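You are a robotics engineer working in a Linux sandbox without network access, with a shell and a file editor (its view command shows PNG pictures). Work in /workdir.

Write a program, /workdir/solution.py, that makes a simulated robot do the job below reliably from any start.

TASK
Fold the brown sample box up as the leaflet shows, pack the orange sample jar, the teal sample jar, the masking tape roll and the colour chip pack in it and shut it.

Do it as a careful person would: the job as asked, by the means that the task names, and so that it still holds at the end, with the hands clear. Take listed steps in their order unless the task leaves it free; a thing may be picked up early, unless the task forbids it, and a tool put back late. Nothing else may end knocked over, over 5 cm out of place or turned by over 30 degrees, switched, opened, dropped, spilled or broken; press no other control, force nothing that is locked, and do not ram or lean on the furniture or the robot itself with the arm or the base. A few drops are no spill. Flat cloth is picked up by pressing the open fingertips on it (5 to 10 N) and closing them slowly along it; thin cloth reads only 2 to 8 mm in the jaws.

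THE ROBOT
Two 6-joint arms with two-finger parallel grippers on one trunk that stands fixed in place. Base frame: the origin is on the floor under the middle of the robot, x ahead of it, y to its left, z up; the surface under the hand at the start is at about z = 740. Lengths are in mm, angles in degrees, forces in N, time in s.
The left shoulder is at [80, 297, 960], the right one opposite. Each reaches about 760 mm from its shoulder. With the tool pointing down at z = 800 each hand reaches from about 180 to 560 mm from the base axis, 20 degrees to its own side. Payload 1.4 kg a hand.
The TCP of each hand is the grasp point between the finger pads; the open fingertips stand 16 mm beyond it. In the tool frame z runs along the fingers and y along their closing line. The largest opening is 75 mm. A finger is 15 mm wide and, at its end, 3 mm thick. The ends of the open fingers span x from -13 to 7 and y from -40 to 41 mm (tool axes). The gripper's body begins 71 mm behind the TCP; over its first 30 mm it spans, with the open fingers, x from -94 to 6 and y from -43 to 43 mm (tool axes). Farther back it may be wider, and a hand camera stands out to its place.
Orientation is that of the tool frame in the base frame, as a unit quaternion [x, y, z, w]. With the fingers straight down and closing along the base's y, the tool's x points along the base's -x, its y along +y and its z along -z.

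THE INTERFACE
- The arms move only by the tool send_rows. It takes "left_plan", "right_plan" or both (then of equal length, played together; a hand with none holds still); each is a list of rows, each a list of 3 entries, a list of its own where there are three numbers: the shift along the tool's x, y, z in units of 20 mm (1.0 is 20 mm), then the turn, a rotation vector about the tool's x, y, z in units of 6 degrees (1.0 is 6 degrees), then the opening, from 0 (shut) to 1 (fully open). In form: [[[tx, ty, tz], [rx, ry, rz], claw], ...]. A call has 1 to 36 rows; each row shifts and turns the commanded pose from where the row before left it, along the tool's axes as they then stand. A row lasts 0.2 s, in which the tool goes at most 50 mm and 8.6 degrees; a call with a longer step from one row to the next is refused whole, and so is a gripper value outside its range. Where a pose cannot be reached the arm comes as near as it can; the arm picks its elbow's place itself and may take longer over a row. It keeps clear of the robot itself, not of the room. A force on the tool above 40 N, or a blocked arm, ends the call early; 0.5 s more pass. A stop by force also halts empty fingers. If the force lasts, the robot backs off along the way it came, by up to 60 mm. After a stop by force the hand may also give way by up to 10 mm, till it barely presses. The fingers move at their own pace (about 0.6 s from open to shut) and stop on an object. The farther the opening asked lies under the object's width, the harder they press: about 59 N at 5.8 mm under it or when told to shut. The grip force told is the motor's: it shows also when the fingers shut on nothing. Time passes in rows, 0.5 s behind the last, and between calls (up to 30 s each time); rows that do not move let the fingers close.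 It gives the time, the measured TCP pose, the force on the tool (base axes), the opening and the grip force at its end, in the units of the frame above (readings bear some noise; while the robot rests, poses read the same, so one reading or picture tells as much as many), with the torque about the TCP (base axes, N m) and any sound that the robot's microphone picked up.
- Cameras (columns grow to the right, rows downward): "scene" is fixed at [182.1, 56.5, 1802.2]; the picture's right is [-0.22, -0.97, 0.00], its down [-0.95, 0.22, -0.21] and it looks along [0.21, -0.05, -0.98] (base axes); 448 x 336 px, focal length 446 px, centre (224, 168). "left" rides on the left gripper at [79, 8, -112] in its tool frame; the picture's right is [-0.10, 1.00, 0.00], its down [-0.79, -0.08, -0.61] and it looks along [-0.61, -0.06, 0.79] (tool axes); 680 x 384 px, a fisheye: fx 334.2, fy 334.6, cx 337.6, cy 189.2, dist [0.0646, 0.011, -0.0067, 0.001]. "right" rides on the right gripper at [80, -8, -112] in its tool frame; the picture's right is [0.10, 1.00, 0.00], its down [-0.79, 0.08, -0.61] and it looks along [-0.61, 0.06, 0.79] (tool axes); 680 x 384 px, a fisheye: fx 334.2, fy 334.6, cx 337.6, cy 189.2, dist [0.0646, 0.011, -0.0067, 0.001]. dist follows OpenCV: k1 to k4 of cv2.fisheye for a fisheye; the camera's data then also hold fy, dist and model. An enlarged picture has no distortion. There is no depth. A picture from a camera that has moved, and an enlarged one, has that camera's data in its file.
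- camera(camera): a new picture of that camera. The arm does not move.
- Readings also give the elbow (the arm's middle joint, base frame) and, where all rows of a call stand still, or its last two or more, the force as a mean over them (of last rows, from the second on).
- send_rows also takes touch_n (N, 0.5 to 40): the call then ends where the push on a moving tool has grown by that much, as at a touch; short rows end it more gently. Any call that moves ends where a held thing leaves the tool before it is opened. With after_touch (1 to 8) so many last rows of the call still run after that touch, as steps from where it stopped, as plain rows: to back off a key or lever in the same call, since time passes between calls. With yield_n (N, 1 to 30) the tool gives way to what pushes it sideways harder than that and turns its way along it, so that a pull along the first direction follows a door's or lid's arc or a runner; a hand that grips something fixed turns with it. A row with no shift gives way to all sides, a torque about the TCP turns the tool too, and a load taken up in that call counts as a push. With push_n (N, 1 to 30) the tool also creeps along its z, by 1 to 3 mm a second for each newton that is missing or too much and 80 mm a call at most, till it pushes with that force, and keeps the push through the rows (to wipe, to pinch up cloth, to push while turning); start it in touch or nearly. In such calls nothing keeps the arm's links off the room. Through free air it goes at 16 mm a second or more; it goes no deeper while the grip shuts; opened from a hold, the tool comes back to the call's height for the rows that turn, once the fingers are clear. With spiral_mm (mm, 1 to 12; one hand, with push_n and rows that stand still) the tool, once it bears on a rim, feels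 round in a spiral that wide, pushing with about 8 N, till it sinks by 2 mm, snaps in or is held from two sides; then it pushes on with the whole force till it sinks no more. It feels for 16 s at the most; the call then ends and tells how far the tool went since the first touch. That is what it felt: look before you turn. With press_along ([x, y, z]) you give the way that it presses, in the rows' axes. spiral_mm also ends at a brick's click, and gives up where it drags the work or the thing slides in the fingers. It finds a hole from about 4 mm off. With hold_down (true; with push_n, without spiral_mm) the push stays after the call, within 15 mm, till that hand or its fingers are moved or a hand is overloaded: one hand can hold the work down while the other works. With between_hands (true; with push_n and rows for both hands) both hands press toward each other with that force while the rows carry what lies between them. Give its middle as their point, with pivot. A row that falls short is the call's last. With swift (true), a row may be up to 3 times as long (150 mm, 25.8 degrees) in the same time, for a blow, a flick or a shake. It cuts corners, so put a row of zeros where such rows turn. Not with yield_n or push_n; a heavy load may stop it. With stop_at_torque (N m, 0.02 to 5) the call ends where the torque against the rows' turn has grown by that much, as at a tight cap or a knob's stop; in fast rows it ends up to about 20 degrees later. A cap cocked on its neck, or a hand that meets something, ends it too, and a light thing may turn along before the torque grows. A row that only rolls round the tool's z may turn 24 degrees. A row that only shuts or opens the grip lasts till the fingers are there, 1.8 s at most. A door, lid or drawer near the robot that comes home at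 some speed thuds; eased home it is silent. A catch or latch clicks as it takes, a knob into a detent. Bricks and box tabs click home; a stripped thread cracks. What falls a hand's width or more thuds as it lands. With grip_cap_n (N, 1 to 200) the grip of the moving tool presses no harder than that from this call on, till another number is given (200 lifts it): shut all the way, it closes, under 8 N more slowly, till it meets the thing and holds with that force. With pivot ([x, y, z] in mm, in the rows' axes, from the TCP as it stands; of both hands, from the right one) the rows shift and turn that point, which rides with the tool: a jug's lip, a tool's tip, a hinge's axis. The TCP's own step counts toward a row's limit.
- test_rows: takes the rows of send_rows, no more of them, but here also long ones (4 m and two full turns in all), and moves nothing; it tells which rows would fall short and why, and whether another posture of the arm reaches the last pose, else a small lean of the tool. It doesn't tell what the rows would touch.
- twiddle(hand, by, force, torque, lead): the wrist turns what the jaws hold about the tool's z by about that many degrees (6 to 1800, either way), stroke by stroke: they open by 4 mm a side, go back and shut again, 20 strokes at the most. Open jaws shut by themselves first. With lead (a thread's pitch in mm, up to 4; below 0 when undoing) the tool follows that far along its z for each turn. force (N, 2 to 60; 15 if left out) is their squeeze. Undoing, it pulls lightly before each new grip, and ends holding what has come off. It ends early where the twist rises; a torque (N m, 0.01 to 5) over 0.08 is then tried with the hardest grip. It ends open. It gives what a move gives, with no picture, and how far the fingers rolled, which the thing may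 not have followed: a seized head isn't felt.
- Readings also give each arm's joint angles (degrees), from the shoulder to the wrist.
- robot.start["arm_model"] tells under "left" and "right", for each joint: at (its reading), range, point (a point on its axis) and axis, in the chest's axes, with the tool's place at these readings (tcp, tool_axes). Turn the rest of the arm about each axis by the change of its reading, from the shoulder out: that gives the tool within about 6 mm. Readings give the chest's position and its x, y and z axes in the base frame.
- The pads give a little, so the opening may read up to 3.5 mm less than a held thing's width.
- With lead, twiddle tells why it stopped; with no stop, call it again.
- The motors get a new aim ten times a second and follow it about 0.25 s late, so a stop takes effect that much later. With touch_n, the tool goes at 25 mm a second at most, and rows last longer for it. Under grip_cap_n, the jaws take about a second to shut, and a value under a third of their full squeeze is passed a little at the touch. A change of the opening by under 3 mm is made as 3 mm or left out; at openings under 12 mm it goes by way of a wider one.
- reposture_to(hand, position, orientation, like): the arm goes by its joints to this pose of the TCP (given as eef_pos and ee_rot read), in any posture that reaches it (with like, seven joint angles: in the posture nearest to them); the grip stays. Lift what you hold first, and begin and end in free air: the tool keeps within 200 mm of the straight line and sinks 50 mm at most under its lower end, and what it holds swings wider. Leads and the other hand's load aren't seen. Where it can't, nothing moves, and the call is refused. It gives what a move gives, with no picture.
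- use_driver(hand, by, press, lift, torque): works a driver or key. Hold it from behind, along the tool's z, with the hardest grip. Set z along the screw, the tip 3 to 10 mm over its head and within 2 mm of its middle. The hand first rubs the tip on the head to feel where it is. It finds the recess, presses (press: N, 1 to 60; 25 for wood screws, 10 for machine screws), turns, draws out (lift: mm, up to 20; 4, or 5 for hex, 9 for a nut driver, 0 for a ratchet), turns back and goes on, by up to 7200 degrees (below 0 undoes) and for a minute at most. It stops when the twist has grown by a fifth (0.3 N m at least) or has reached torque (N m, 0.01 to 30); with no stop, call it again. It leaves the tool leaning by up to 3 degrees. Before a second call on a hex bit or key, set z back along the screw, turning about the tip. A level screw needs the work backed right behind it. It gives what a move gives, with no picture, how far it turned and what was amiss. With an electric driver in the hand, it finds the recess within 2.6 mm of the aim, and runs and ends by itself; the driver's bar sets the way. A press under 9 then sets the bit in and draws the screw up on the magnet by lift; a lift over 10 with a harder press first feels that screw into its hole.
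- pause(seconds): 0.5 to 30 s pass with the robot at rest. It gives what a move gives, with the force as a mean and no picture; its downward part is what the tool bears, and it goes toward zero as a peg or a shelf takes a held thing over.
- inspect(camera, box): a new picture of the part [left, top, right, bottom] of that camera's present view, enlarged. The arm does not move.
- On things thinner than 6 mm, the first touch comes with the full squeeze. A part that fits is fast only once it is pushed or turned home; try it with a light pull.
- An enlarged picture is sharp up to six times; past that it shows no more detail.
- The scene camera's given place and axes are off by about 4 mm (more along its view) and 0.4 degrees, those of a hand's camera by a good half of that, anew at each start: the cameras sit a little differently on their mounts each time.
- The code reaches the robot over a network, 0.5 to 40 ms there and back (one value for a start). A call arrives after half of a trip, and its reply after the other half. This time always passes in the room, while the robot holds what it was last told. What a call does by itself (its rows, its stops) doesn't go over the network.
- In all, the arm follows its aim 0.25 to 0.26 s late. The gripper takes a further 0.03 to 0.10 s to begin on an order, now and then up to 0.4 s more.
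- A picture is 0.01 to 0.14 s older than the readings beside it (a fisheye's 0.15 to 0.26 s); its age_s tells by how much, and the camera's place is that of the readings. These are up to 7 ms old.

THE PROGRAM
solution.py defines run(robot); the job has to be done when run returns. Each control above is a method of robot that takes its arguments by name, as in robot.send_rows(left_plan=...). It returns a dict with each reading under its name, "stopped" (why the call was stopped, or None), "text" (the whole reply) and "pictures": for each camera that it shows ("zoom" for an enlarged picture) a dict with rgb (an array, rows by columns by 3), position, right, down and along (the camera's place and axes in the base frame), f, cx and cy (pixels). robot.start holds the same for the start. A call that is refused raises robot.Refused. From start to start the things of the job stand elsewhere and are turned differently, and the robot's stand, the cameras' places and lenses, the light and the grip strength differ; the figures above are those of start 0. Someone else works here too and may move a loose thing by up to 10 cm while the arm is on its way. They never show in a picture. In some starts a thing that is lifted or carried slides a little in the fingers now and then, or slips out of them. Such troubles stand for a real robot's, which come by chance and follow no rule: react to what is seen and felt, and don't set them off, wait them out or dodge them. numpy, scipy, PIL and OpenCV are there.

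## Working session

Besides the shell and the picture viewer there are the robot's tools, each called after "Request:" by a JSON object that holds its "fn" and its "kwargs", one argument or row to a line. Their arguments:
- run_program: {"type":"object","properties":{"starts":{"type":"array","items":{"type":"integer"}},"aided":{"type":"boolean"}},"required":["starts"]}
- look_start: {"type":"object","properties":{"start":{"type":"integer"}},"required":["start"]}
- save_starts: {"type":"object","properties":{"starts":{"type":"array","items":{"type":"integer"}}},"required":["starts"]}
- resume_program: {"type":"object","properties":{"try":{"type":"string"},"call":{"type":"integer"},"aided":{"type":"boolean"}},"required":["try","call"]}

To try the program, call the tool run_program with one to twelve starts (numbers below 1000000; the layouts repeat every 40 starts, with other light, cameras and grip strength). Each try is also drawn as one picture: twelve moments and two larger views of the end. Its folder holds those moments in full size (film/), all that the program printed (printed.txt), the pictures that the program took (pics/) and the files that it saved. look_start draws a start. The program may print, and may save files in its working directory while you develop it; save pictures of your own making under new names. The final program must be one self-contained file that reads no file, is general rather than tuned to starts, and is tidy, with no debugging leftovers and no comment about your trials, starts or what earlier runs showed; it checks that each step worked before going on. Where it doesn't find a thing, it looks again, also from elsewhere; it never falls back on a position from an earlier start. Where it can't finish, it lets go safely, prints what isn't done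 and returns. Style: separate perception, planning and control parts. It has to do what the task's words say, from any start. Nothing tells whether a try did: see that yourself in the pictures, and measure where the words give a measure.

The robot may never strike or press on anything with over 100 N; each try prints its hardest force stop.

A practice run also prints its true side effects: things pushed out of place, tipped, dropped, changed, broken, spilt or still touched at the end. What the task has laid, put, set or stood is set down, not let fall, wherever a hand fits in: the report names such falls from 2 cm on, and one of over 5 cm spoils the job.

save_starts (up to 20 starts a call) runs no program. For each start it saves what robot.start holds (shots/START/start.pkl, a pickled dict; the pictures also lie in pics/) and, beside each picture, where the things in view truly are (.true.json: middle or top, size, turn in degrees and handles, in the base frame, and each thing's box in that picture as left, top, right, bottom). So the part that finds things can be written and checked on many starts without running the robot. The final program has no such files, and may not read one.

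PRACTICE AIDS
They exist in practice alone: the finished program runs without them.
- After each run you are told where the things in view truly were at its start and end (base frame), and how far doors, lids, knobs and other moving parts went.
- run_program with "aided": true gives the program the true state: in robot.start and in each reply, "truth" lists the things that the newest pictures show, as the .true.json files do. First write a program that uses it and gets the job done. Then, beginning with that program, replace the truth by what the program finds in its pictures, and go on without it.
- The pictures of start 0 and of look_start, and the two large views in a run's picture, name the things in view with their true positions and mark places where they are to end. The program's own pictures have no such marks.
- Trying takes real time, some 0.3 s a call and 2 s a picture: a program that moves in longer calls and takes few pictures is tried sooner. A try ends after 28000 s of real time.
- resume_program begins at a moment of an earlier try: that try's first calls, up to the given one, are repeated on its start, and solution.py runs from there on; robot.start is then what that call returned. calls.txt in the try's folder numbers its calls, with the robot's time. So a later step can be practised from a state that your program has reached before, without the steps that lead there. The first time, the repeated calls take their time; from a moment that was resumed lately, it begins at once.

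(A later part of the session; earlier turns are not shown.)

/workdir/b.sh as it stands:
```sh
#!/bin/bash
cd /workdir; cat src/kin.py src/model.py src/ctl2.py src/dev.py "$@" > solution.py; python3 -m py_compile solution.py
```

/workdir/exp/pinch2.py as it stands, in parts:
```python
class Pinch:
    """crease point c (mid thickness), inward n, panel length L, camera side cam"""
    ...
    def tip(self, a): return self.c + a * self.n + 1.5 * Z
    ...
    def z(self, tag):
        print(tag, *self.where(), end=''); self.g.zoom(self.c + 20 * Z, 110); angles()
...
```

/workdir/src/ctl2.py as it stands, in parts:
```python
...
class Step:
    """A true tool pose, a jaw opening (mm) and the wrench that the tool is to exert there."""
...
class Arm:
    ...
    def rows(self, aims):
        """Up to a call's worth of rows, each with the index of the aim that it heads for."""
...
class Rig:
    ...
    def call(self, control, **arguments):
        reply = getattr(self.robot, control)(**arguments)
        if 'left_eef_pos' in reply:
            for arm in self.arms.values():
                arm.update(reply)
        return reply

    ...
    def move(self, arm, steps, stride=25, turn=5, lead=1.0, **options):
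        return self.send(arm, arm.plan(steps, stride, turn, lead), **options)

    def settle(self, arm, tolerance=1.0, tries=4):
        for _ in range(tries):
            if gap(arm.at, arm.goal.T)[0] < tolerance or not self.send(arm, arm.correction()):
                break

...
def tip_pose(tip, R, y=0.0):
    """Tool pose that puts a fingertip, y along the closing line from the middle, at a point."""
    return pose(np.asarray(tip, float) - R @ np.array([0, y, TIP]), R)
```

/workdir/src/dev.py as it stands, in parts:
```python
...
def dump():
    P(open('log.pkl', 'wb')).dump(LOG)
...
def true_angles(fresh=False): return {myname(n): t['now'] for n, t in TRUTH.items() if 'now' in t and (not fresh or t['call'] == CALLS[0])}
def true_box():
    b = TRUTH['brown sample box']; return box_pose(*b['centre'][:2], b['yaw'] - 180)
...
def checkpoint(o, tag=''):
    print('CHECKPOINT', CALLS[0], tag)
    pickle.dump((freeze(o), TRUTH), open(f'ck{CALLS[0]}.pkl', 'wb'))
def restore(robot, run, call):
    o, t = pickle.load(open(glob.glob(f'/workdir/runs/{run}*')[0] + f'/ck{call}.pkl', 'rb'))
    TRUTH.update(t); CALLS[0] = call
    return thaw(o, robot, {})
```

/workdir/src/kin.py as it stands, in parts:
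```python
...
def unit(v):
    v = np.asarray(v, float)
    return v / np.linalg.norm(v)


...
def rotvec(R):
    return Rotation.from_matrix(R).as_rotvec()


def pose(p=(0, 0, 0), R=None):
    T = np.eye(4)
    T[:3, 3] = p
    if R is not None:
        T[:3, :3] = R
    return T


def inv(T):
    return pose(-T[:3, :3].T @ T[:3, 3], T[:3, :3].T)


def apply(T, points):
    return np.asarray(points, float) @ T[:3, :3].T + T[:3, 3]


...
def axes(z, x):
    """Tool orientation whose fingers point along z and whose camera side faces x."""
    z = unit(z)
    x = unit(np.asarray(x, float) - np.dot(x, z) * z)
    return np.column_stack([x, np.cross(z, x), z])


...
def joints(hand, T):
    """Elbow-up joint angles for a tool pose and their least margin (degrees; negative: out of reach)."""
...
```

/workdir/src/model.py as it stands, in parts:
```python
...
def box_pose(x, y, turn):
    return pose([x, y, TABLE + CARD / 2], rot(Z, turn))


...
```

Request:
{"fn": "resume_program", "kwargs": {
  "try": "023_start17",
  "call": 88,
  "aided": true
}}

```text
start 17: the program ran to its end; ended at 338 s after 46 calls; force stops 0; side effects: none; picture: runs/024_start17/film.png
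truly, at the start (base frame, mm): brown sample box middle [404.0, -114.0, 741.0], turned -171.0 degrees; orange sample jar middle [305.0, 228.0, 759.0], turned -87.0 degrees; brown sample box inside top [404.0, -115.0, 743.0], turned -171.0 degrees; teal sample jar middle [309.0, 152.0, 759.0], turned -87.0 degrees; masking tape roll middle [395.0, 231.0, 753.0], turned -177.0 degrees; colour chip pack middle [399.0, 155.0, 753.0], turned -87.0 degrees; brown sample box right front ear middle [270.0, -21.0, 741.0], turned to -0.0 degrees (shut 90.0, open 0.0); picking tray middle [355.0, 193.0, 747.0], turned -87.0 degrees; brown sample box right side middle [287.0, -132.0, 741.0], turned to -0.0 degrees (shut 90.0, open 0.0); brown sample box front wall middle [386.0, -2.0, 741.0], turned to -0.0 degrees (shut 90.0, open 0.0); brown sample box wall top middle [382.0, 28.0, 741.0], turned to 0.0 degrees (shut 90.0, open 0.0); brown sample box inner wall middle [377.0, 57.0, 741.0], turned to 0.0 degrees (shut 90.0, open 0.0); folded teal t-shirt middle [364.0, 478.0, 792.0], turned -90.0 degrees; brown sample box right back ear middle [305.0, -243.0, 741.0], turned to 0.0 degrees (shut 90.0, open 0.0); folded teal t-shirt middle [377.0, 477.0, 771.0], turned -89.0 degrees; folded teal t-shirt middle [368.0, 480.0, 750.0], turned -91.0 degrees
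truly, at the end (base frame, mm): brown sample box middle [369.0, -139.0, 742.0], turned -172.0 degrees; orange sample jar middle [305.0, 228.0, 759.0], turned -87.0 degrees; brown sample box inside top [369.0, -141.0, 743.0], turned -172.0 degrees; teal sample jar middle [309.0, 152.0, 759.0], turned -87.0 degrees; masking tape roll middle [395.0, 231.0, 753.0], turned -177.0 degrees; colour chip pack middle [399.0, 155.0, 753.0], turned -87.0 degrees; brown sample box right side middle [268.0, -154.0, 766.0], turned to 68.3 degrees (shut 90.0, open 0.0); brown sample box right back ear middle [285.0, -265.0, 766.0], turned to 0.1 degrees (shut 90.0, open 0.0); brown sample box right front ear middle [252.0, -42.0, 766.0], turned to 0.0 degrees (shut 90.0, open 0.0); picking tray middle [355.0, 193.0, 747.0], turned -87.0 degrees; brown sample box back wall middle [385.0, -251.0, 741.0], turned to -0.0 degrees (shut 90.0, open 0.0); brown sample box front wall middle [352.0, -27.0, 742.0], turned to 0.0 degrees (shut 90.0, open 0.0); brown sample box wall top middle [348.0, 3.0, 742.0], turned to 0.0 degrees (shut 90.0, open 0.0); brown sample box inner wall middle [343.0, 32.0, 742.0], turned to -0.0 degrees (shut 90.0, open 0.0); brown sample box right lid wing middle [295.0, -377.0, 742.0], turned to 0.0 degrees (shut 90.0, open 0.0); brown sample box left side middle [486.0, -122.0, 742.0], turned to 0.5 degrees (shut 90.0, open 0.0)
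truly, parts that move: brown sample box right front ear turns from 90 (shut) to 0 (open) degrees: -0 at the start, -0 to -0 on the way, 0 at the end; brown sample box right side turns from 90 (shut) to 0 (open) degrees: -0 at the start, -0 to 117.5 on the way, 68.3 at the end; brown sample box front wall turns from 90 (shut) to 0 (open) degrees: -0 at the start, -0 to 0.1 on the way, 0 at the end; brown sample box wall top turns from 90 (shut) to 0 (open) degrees: 0 at the start, 0 to 0 on the way, 0 at the end; brown sample box inner wall turns from 90 (shut) to 0 (open) degrees: 0 at the start, 0 to 0 on the way, -0 at the end; brown sample box right back ear turns from 90 (shut) to 0 (open) degrees: 0 at the start, 0 to 0.1 on the way, 0.1 at the end; brown sample box back wall turns from 90 (shut) to 0 (open) degrees: 0 at the start, 0 to 0.1 on the way, -0 at the end; brown sample box right lid wing turns from 90 (shut) to 0 (open) degrees: 0 at the start, 0 to 0 on the way, 0 at the end
free0 90 a -6.6 z 75.0 roll -21.0 w 30.0 grip 0.1 F [ 1.  -1.  -2.2]    {'near': 61.1} ([395.0, -122.0, 742.0], 9.0, 0, '')
later 92 a -7.9 z 75.9 roll -20.5 w 30.0 grip 0.1 F [-0.5 -0.6 -1.9]    {'near': 61.1} ([395.0, -122.0, 742.0], 9.0, 0, '')
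held 100 a 17.8 z 22.8 roll 26.2 w 1.9 grip 57.2 F [-3.4 -0.7  5. ]    {'near': 115.7} ([402.0, -122.0, 741.0], 9.0, 0, '')
free10 104 a -7.4 z 76.4 roll -21.3 w 30.0 grip 0.1 F [ 0.9 -0.3 -2.5]    {'near': 67.3} ([386.0, -130.0, 742.0], 8.0, 0, '')
later 106 a -10.9 z 76.7 roll -20.5 w 30.0 grip 0.1 F [ 0.4  0.2 -2.3]    {'near': 67.3} ([386.0, -130.0, 742.0], 8.0, 0, '')
held 113 a 15.4 z 24.0 roll 26.5 w 1.9 grip 56.9 F [-1.5 -1.8  5. ]    {'near': 116.1} ([390.0, -130.0, 741.0], 8.0, 0, '')
free30 117 a -8.1 z 75.5 roll -20.7 w 30.0 grip 0.0 F [ 2.1 -0.5 -1.5]    {'near': 68.2} ([378.0, -135.0, 741.0], 8.0, 0, '')
later 119 a -8.9 z 76.7 roll -20.6 w 30.0 grip 0.0 F [ 0.6 -1.1 -2. ]    {'near': 68.2} ([378.0, -135.0, 741.0], 8.0, 0, '')
held 126 a 16.3 z 24.6 roll 26.4 w 1.9 grip 57.3 F [-1.9 -1.1  5.8]    {'near': 116.0} ([383.0, -133.0, 741.0], 8.0, 0, '')
free60 131 a -6.4 z 76.4 roll -21.3 w 30.0 grip 0.1 F [ 1.4 -0.4 -1.9]    {'near': 68.3} ([369.0, -139.0, 742.0], 8.0, 0, '')
later 133 a -10.5 z 76.5 roll -20.4 w 30.0 grip 0.1 F [ 1.8  0.2 -1.7]    {'near': 68.3} ([369.0, -139.0, 742.0], 8.0, 0, '')
CHECKPOINT 134
```

```bash
cd /workdir
cat > exp/e16.py <<'EOF'

def test(g, goals):
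    plans={}
    for h,Ts in goals.items():
        a=g.arms[h]; last=a.aim; rows=[]
        for T in Ts:
            D=inv(last)@T; last=T
            rows.append([(D[:3, 3] / 20).tolist(), (np.degrees(rotvec(D[:3, :3])) / 6).tolist(), 0.5])
        plans[h+'_plan']=rows
    t=g.call('test_rows',**plans)['text']
    return ' '.join(l for l in t.split('\n') if not l.startswith(('t:', 'left_', 'right_', 'chest', 'left joints', 'right joints', 'stops so far')))
def run(robot):
    g = restore(robot,'023',88)
    B=box_pose(400,-220,0)
    up=pose([0,0,120])
    for v in (110,60):
      for cam in (1,-1):
        p=apply(B,[0,v,1.5]); d=unit((p-[60,300,0])*[1,1,0]); z=np.sin(.7)*d-np.cos(.7)*Z
        TL=tip_pose(p,axes(z,cam*d)); print('left',v,cam,joints('left',TL))
        for u,s in ((-91,1),(91,-1)):
            P=Pinch(g,g.arms['right'],apply(B,[u,-20,0]),s*B[:3,0],53.5,-B[:3,1])
            Ts=[up@P.T(0,0,50),P.T(0,0,50),P.T(0,15,50),P.T(0,30,50)]
            print(' ',u,test(g,{'left':[up@TL,TL,TL,TL],'right':Ts})[:700])
    dump()
EOF
./b.sh exp/pinch2.py exp/e16.py
```

```text
(no output)
```

Request:
{"fn": "resume_program", "kwargs": {
  "try": "023_start17",
  "call": 88,
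  "aided": false
}}

```text
start 17: the program ran to its end; ended at 114 s after 8 calls; force stops 0; side effects: sample box right side is still touched; picture: runs/025_start17/film.png
truly, at the start (base frame, mm): brown sample box middle [404.0, -114.0, 741.0], turned -171.0 degrees; orange sample jar middle [305.0, 228.0, 759.0], turned -87.0 degrees; brown sample box inside top [404.0, -115.0, 743.0], turned -171.0 degrees; teal sample jar middle [309.0, 152.0, 759.0], turned -87.0 degrees; masking tape roll middle [395.0, 231.0, 753.0], turned -177.0 degrees; colour chip pack middle [399.0, 155.0, 753.0], turned -87.0 degrees; brown sample box right front ear middle [270.0, -21.0, 741.0], turned to -0.0 degrees (shut 90.0, open 0.0); picking tray middle [355.0, 193.0, 747.0], turned -87.0 degrees; brown sample box right side middle [287.0, -132.0, 741.0], turned to -0.0 degrees (shut 90.0, open 0.0); brown sample box front wall middle [386.0, -2.0, 741.0], turned to -0.0 degrees (shut 90.0, open 0.0); brown sample box wall top middle [382.0, 28.0, 741.0], turned to 0.0 degrees (shut 90.0, open 0.0); brown sample box inner wall middle [377.0, 57.0, 741.0], turned to 0.0 degrees (shut 90.0, open 0.0); folded teal t-shirt middle [364.0, 478.0, 792.0], turned -90.0 degrees; brown sample box right back ear middle [305.0, -243.0, 741.0], turned to 0.0 degrees (shut 90.0, open 0.0); folded teal t-shirt middle [377.0, 477.0, 771.0], turned -89.0 degrees; folded teal t-shirt middle [368.0, 480.0, 750.0], turned -91.0 degrees
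truly, at the end (base frame, mm): brown sample box middle [396.0, -121.0, 741.0], turned -171.0 degrees; orange sample jar middle [305.0, 228.0, 759.0], turned -87.0 degrees; brown sample box inside top [396.0, -122.0, 743.0], turned -171.0 degrees; teal sample jar middle [309.0, 152.0, 759.0], turned -87.0 degrees; masking tape roll middle [395.0, 231.0, 753.0], turned -177.0 degrees; colour chip pack middle [399.0, 155.0, 753.0], turned -87.0 degrees; brown sample box right side middle [318.0, -133.0, 765.0], turned to 117.5 degrees (shut 90.0, open 0.0); brown sample box right back ear middle [336.0, -244.0, 765.0], turned to 0.1 degrees (shut 90.0, open 0.0); brown sample box right front ear middle [300.0, -22.0, 765.0], turned to 0.0 degrees (shut 90.0, open 0.0); brown sample box back wall middle [414.0, -232.0, 741.0], turned to 0.0 degrees (shut 90.0, open 0.0); brown sample box front wall middle [378.0, -9.0, 742.0], turned to 0.0 degrees (shut 90.0, open 0.0); picking tray middle [355.0, 193.0, 747.0], turned -87.0 degrees; brown sample box wall top middle [373.0, 21.0, 742.0], turned to 0.0 degrees (shut 90.0, open 0.0); brown sample box left side middle [512.0, -102.0, 742.0], turned to 0.6 degrees (shut 90.0, open 0.0); brown sample box inner wall middle [368.0, 50.0, 742.0], turned to -0.0 degrees (shut 90.0, open 0.0); brown sample box left back ear middle [530.0, -213.0, 742.0], turned to 0.7 degrees (shut 90.0, open 0.0)
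truly, parts that move: brown sample box right front ear turns from 90 (shut) to 0 (open) degrees: -0 at the start, -0 to -0 on the way, 0 at the end; brown sample box right side turns from 90 (shut) to 0 (open) degrees: -0 at the start, -0 to 117.5 on the way, 117.5 at the end; brown sample box front wall turns from 90 (shut) to 0 (open) degrees: -0 at the start, -0 to -0 on the way, 0 at the end; brown sample box wall top turns from 90 (shut) to 0 (open) degrees: 0 at the start, 0 to 0 on the way, 0 at the end; brown sample box inner wall turns from 90 (shut) to 0 (open) degrees: 0 at the start, 0 to 0 on the way, -0 at the end; brown sample box right back ear turns from 90 (shut) to 0 (open) degrees: 0 at the start, 0 to 0.1 on the way, 0.1 at the end; brown sample box back wall turns from 90 (shut) to 0 (open) degrees: 0 at the start, 0 to 0 on the way, 0 at the end; brown sample box left side turns from 90 (shut) to 0 (open) degrees: 0.6 at the start, 0.6 to 0.6 on the way, 0.6 at the end
left 110 1 (array([ 50.3,  48.6, 117.8, -26.5,  90. , 180. ]), np.float64(-62.0))
  -91 left hand would fall short: row 1, 2, 3, 4 (row 1: joint 6 at its end (1 is at the shoulder); short by 115.0 mm and 48.0 degrees; no clear posture reaches the last pose from here)
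  91 left hand would fall short: row 1, 2, 3, 4 (row 1: joint 6 at its end (1 is at the shoulder); short by 115.0 mm and 48.0 degrees; no clear posture reaches the last pose from here)
left 110 -1 (array([50.3, 47.7, 98.6, -6.4, 90. ,  0. ]), np.float64(67.49680525309827))
  -91 every row is in reach
  91 every row is in reach
left 60 1 (array([ 53.5,  53. , 106.4, -19.5,  90. , 180. ]), np.float64(-62.0))
  -91 left hand would fall short: row 1, 2, 3, 4 (row 1: joint 6 at its end (1 is at the shoulder); short by 136.0 mm and 47.0 degrees; no clear posture reaches the last pose from here)
  91 left hand would fall short: row 1, 2, 3, 4 (row 1: joint 6 at its end (1 is at the shoulder); short by 136.0 mm and 47.0 degrees; no clear posture reaches the last pose from here)
left 60 -1 (array([53.5, 54.5, 84.7,  0.8, 90. ,  0. ]), np.float64(47.810631135868164))
  -91 left hand would fall short: row 1, 2 (row 1: the arm would meet the other arm; short by 131.0 mm and 25.0 degrees; no clear posture reaches the last pose from here; it does with the tool turned by [14.0, -18.0, 19.0] degrees about the base axes) right hand would fall short: row 2 (row 2: the arm would meet the other arm; short by 86.0 mm and 0.0 degrees; another posture of the arm reaches the last pose)
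  91 right hand would fall short: row 4 (row 4: the arm would meet the other arm; short by 5.0 mm and 8.0 degrees; another posture of the arm reaches the last pose)
```

```bash
cd /workdir && cat >> exp/pinch2.py <<'EOF'
    def reverse(self, th0, ths, roll=30, press=20, dwell=12):
        g, arm, n = self.g, self.arm, self.n
        a = min(56, 70 - self.L * np.cos(np.radians(th0))); r0 = 3
        g.move(arm, [Step(self.T(a, r0, 75, 70), 75), self.T(a, r0, 75, 50)]); g.settle(arm, 1.5)
        g.move(arm, [self.T(a, r0, 75, 3)], stride=15); g.settle(arm, 1.5)
        g.move(arm, [Step(self.T(a, r0, 75), None, -press * Z, self.tip(a))], lead=0); self.z('anchored')
        g.move(arm, [Step(self.T(a, r, 75), None, -press * Z + r / 15 * n, self.tip(a), self.k * 4 * r) for r in np.linspace(r0, roll, 4)[1:]], turn=4, lead=0.7); self.z('rolled')
        def width(th):
            t, r = np.radians(th), np.radians(roll)
            if th < 90 + roll:
                return (a + self.L * np.cos(t)) * np.cos(r) + self.L * np.sin(t) * np.sin(r) + 1.5
            return (a * np.sin(t) + 1.5 + 1.5 * np.cos(t)) / np.sin(t - r)
        for th in ths:
            w = width(th)
            g.move(arm, [Step(self.T(a, roll, w), w, -press * Z + 5 * n, self.tip(a), self.k * 150, dwell=1)], lead=0.7); self.z('th%d w%d' % (th, w))
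        g.call('pause', seconds=dwell); self.z('dwelt')
        g.move(arm, [Step(self.T(a, roll, w), w, -press * Z, self.tip(a)) for w in (50, 62, 75)] + [Step(self.T(a, r0 + 5, 75), 75, -10 * Z, self.tip(a)), self.T(a, r0, 75, 5), self.T(a, r0, 75, 70)]); self.z('free')
EOF
cat > exp/e17.py <<'EOF'

def run(robot):
    g = restore(robot,'024',134); a=g.arms['right']; B=true_box()
    P=Pinch(g,a,apply(B,[-91.5,-10,0]),B[:3,0],53.5,-B[:3,1])
    P.reverse(true_angles()['near'],(105,120,135,148))
    checkpoint(g)
    dump()
EOF
./b.sh exp/pinch2.py exp/e17.py
```

```text
(no output)
```

Request:
{"fn": "resume_program", "kwargs": {
  "try": "024_start17",
  "call": 134,
  "aided": true
}}

```text
start 17: the program ran to its end; ended at 369 s after 23 calls; force stops 0; side effects: none; picture: runs/026_start17/film.png
truly, at the start (base frame, mm): brown sample box middle [404.0, -114.0, 741.0], turned -171.0 degrees; orange sample jar middle [305.0, 228.0, 759.0], turned -87.0 degrees; brown sample box inside top [404.0, -115.0, 743.0], turned -171.0 degrees; teal sample jar middle [309.0, 152.0, 759.0], turned -87.0 degrees; masking tape roll middle [395.0, 231.0, 753.0], turned -177.0 degrees; colour chip pack middle [399.0, 155.0, 753.0], turned -87.0 degrees; brown sample box right front ear middle [270.0, -21.0, 741.0], turned to -0.0 degrees (shut 90.0, open 0.0); picking tray middle [355.0, 193.0, 747.0], turned -87.0 degrees; brown sample box right side middle [287.0, -132.0, 741.0], turned to -0.0 degrees (shut 90.0, open 0.0); brown sample box front wall middle [386.0, -2.0, 741.0], turned to -0.0 degrees (shut 90.0, open 0.0); brown sample box wall top middle [382.0, 28.0, 741.0], turned to 0.0 degrees (shut 90.0, open 0.0); brown sample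 box inner wall middle [377.0, 57.0, 741.0], turned to 0.0 degrees (shut 90.0, open 0.0); folded teal t-shirt middle [364.0, 478.0, 792.0], turned -90.0 degrees; brown sample box right back ear middle [305.0, -243.0, 741.0], turned to 0.0 degrees (shut 90.0, open 0.0); folded teal t-shirt middle [377.0, 477.0, 771.0], turned -89.0 degrees; folded teal t-shirt middle [368.0, 480.0, 750.0], turned -91.0 degrees
truly, at the end (base frame, mm): brown sample box middle [372.0, -140.0, 742.0], turned -172.0 degrees; orange sample jar middle [305.0, 228.0, 759.0], turned -87.0 degrees; brown sample box inside top [373.0, -141.0, 743.0], turned -172.0 degrees; teal sample jar middle [309.0, 152.0, 759.0], turned -87.0 degrees; masking tape roll middle [395.0, 231.0, 753.0], turned -177.0 degrees; colour chip pack middle [399.0, 155.0, 753.0], turned -87.0 degrees; brown sample box right side middle [272.0, -154.0, 766.0], turned to 68.5 degrees (shut 90.0, open 0.0); brown sample box right back ear middle [289.0, -266.0, 766.0], turned to 0.1 degrees (shut 90.0, open 0.0); brown sample box right front ear middle [256.0, -43.0, 766.0], turned to 0.0 degrees (shut 90.0, open 0.0); brown sample box back wall middle [389.0, -252.0, 742.0], turned to 0.0 degrees (shut 90.0, open 0.0); picking tray middle [355.0, 193.0, 747.0], turned -87.0 degrees; brown sample box front wall middle [356.0, -27.0, 742.0], turned to 0.1 degrees (shut 90.0, open 0.0); brown sample box wall top middle [352.0, 2.0, 742.0], turned to 0.0 degrees (shut 90.0, open 0.0); brown sample box left side middle [489.0, -122.0, 742.0], turned to 0.5 degrees (shut 90.0, open 0.0); brown sample box inner wall middle [347.0, 31.0, 742.0], turned to -0.0 degrees (shut 90.0, open 0.0); brown sample box right lid wing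 middle [298.0, -377.0, 742.0], turned to 0.0 degrees (shut 90.0, open 0.0)
truly, parts that move: brown sample box right front ear turns from 90 (shut) to 0 (open) degrees: -0 at the start, -0 to -0 on the way, 0 at the end; brown sample box right side turns from 90 (shut) to 0 (open) degrees: -0 at the start, -0 to 117.5 on the way, 68.5 at the end; brown sample box front wall turns from 90 (shut) to 0 (open) degrees: -0 at the start, -0 to 0.1 on the way, 0.1 at the end; brown sample box wall top turns from 90 (shut) to 0 (open) degrees: 0 at the start, 0 to 0 on the way, 0 at the end; brown sample box inner wall turns from 90 (shut) to 0 (open) degrees: 0 at the start, 0 to 0 on the way, -0 at the end; brown sample box right back ear turns from 90 (shut) to 0 (open) degrees: 0 at the start, 0 to 0.1 on the way, 0.1 at the end; brown sample box back wall turns from 90 (shut) to 0 (open) degrees: 0 at the start, 0 to 0.1 on the way, 0 at the end; brown sample box left side turns from 90 (shut) to 0 (open) degrees: 0.6 at the start, 0.5 to 0.6 on the way, 0.5 at the end
anchored 142 a 44.6 z -1.5 roll 4.3 w 74.5 grip 0.2 F [ 0.3 -0.5 17. ]    {'near': 68.2} ([369.0, -139.0, 741.0], 8.0, 0, '')
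rolled 144 a 46.6 z -1.2 roll 31.1 w 74.1 grip 0.0 F [-2.8  0.3 14.5]    {'near': 81.8} ([369.0, -139.0, 741.0], 8.0, 0, '')
th105 w58 146 a 35.0 z -0.8 roll 33.8 w 58.5 grip 0.1 F [-5.6  0.2 12.9]    {'near': 87.7} ([370.0, -139.0, 741.0], 8.0, 0, '')
th120 w44 148 a 33.0 z -1.1 roll 34.0 w 44.1 grip 0.0 F [-7.9  1.3 12.7]    {'near': 102.6} ([370.0, -139.0, 741.0], 8.0, 0, '')
th135 w37 150 a 32.2 z -0.9 roll 33.9 w 36.5 grip 0.0 F [-8.5  0.3 12.2]    {'near': 110.1} ([371.0, -139.0, 741.0], 8.0, 0, '')
th148 w30 152 a 31.8 z -1.0 roll 34.2 w 30.0 grip 0.1 F [-8.3 -0.1 12.4]    {'near': 116.8} ([371.0, -139.0, 741.0], 8.0, 0, '')
dwelt 154 a 32.3 z -1.0 roll 34.3 w 30.0 grip 0.1 F [-8.2 -0.2 12.3]    {'near': 116.8} ([371.0, -139.0, 741.0], 8.0, 0, '')
free 156 a 53.8 z 69.8 roll 2.3 w 74.5 grip 0.1 F [ 0.  -0.7 -2.5]    {'near': 68.5} ([372.0, -140.0, 742.0], 8.0, 0, '')
CHECKPOINT 157
```

```bash
cd /workdir && ls && ls src exp tools && wc -l src/*.py exp/*.py && cat b.sh
```

```text
__pycache__
b.sh
build.sh
exp
pics
runs
shots
solution.py
src
start0
tmp
tools
exp:
e1.py
e10.py
e11.py
e12.py
e13.py
e14.py
e15.py
e16.py
e17.py
e2.py
e3.py
e4.py
e5.py
e6.py
e7.py
e8.py
e9.py
flatfit.py
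pinch.py
pinch2.py

src:
ctl0.py
ctl1.py
ctl2.py
dev.py
kin.py
model.py

tools:
cal1.py
cal2.py
cal3.py
cat.py
dev.py
kp.py
kp2.py
kp3.py
reach.py
rect.py
sheet.py
tk.py
tops.py
   70 src/ctl0.py
  133 src/ctl1.py
  152 src/ctl2.py
   61 src/dev.py
  115 src/kin.py
   85 src/model.py
   29 exp/e1.py
    8 exp/e10.py
   10 exp/e11.py
   10 exp/e12.py
    8 exp/e13.py
    7 exp/e14.py
   15 exp/e15.py
   24 exp/e16.py
    7 exp/e17.py
   32 exp/e2.py
   34 exp/e3.py
   20 exp/e4.py
   21 exp/e5.py
   20 exp/e6.py
   26 exp/e7.py
   17 exp/e8.py
   10 exp/e9.py
   46 exp/flatfit.py
   14 exp/pinch.py
  141 exp/pinch2.py
 1115 total
#!/bin/bash
cd /workdir; cat src/kin.py src/model.py src/ctl2.py src/dev.py "$@" > solution.py; python3 -m py_compile solution.py
```

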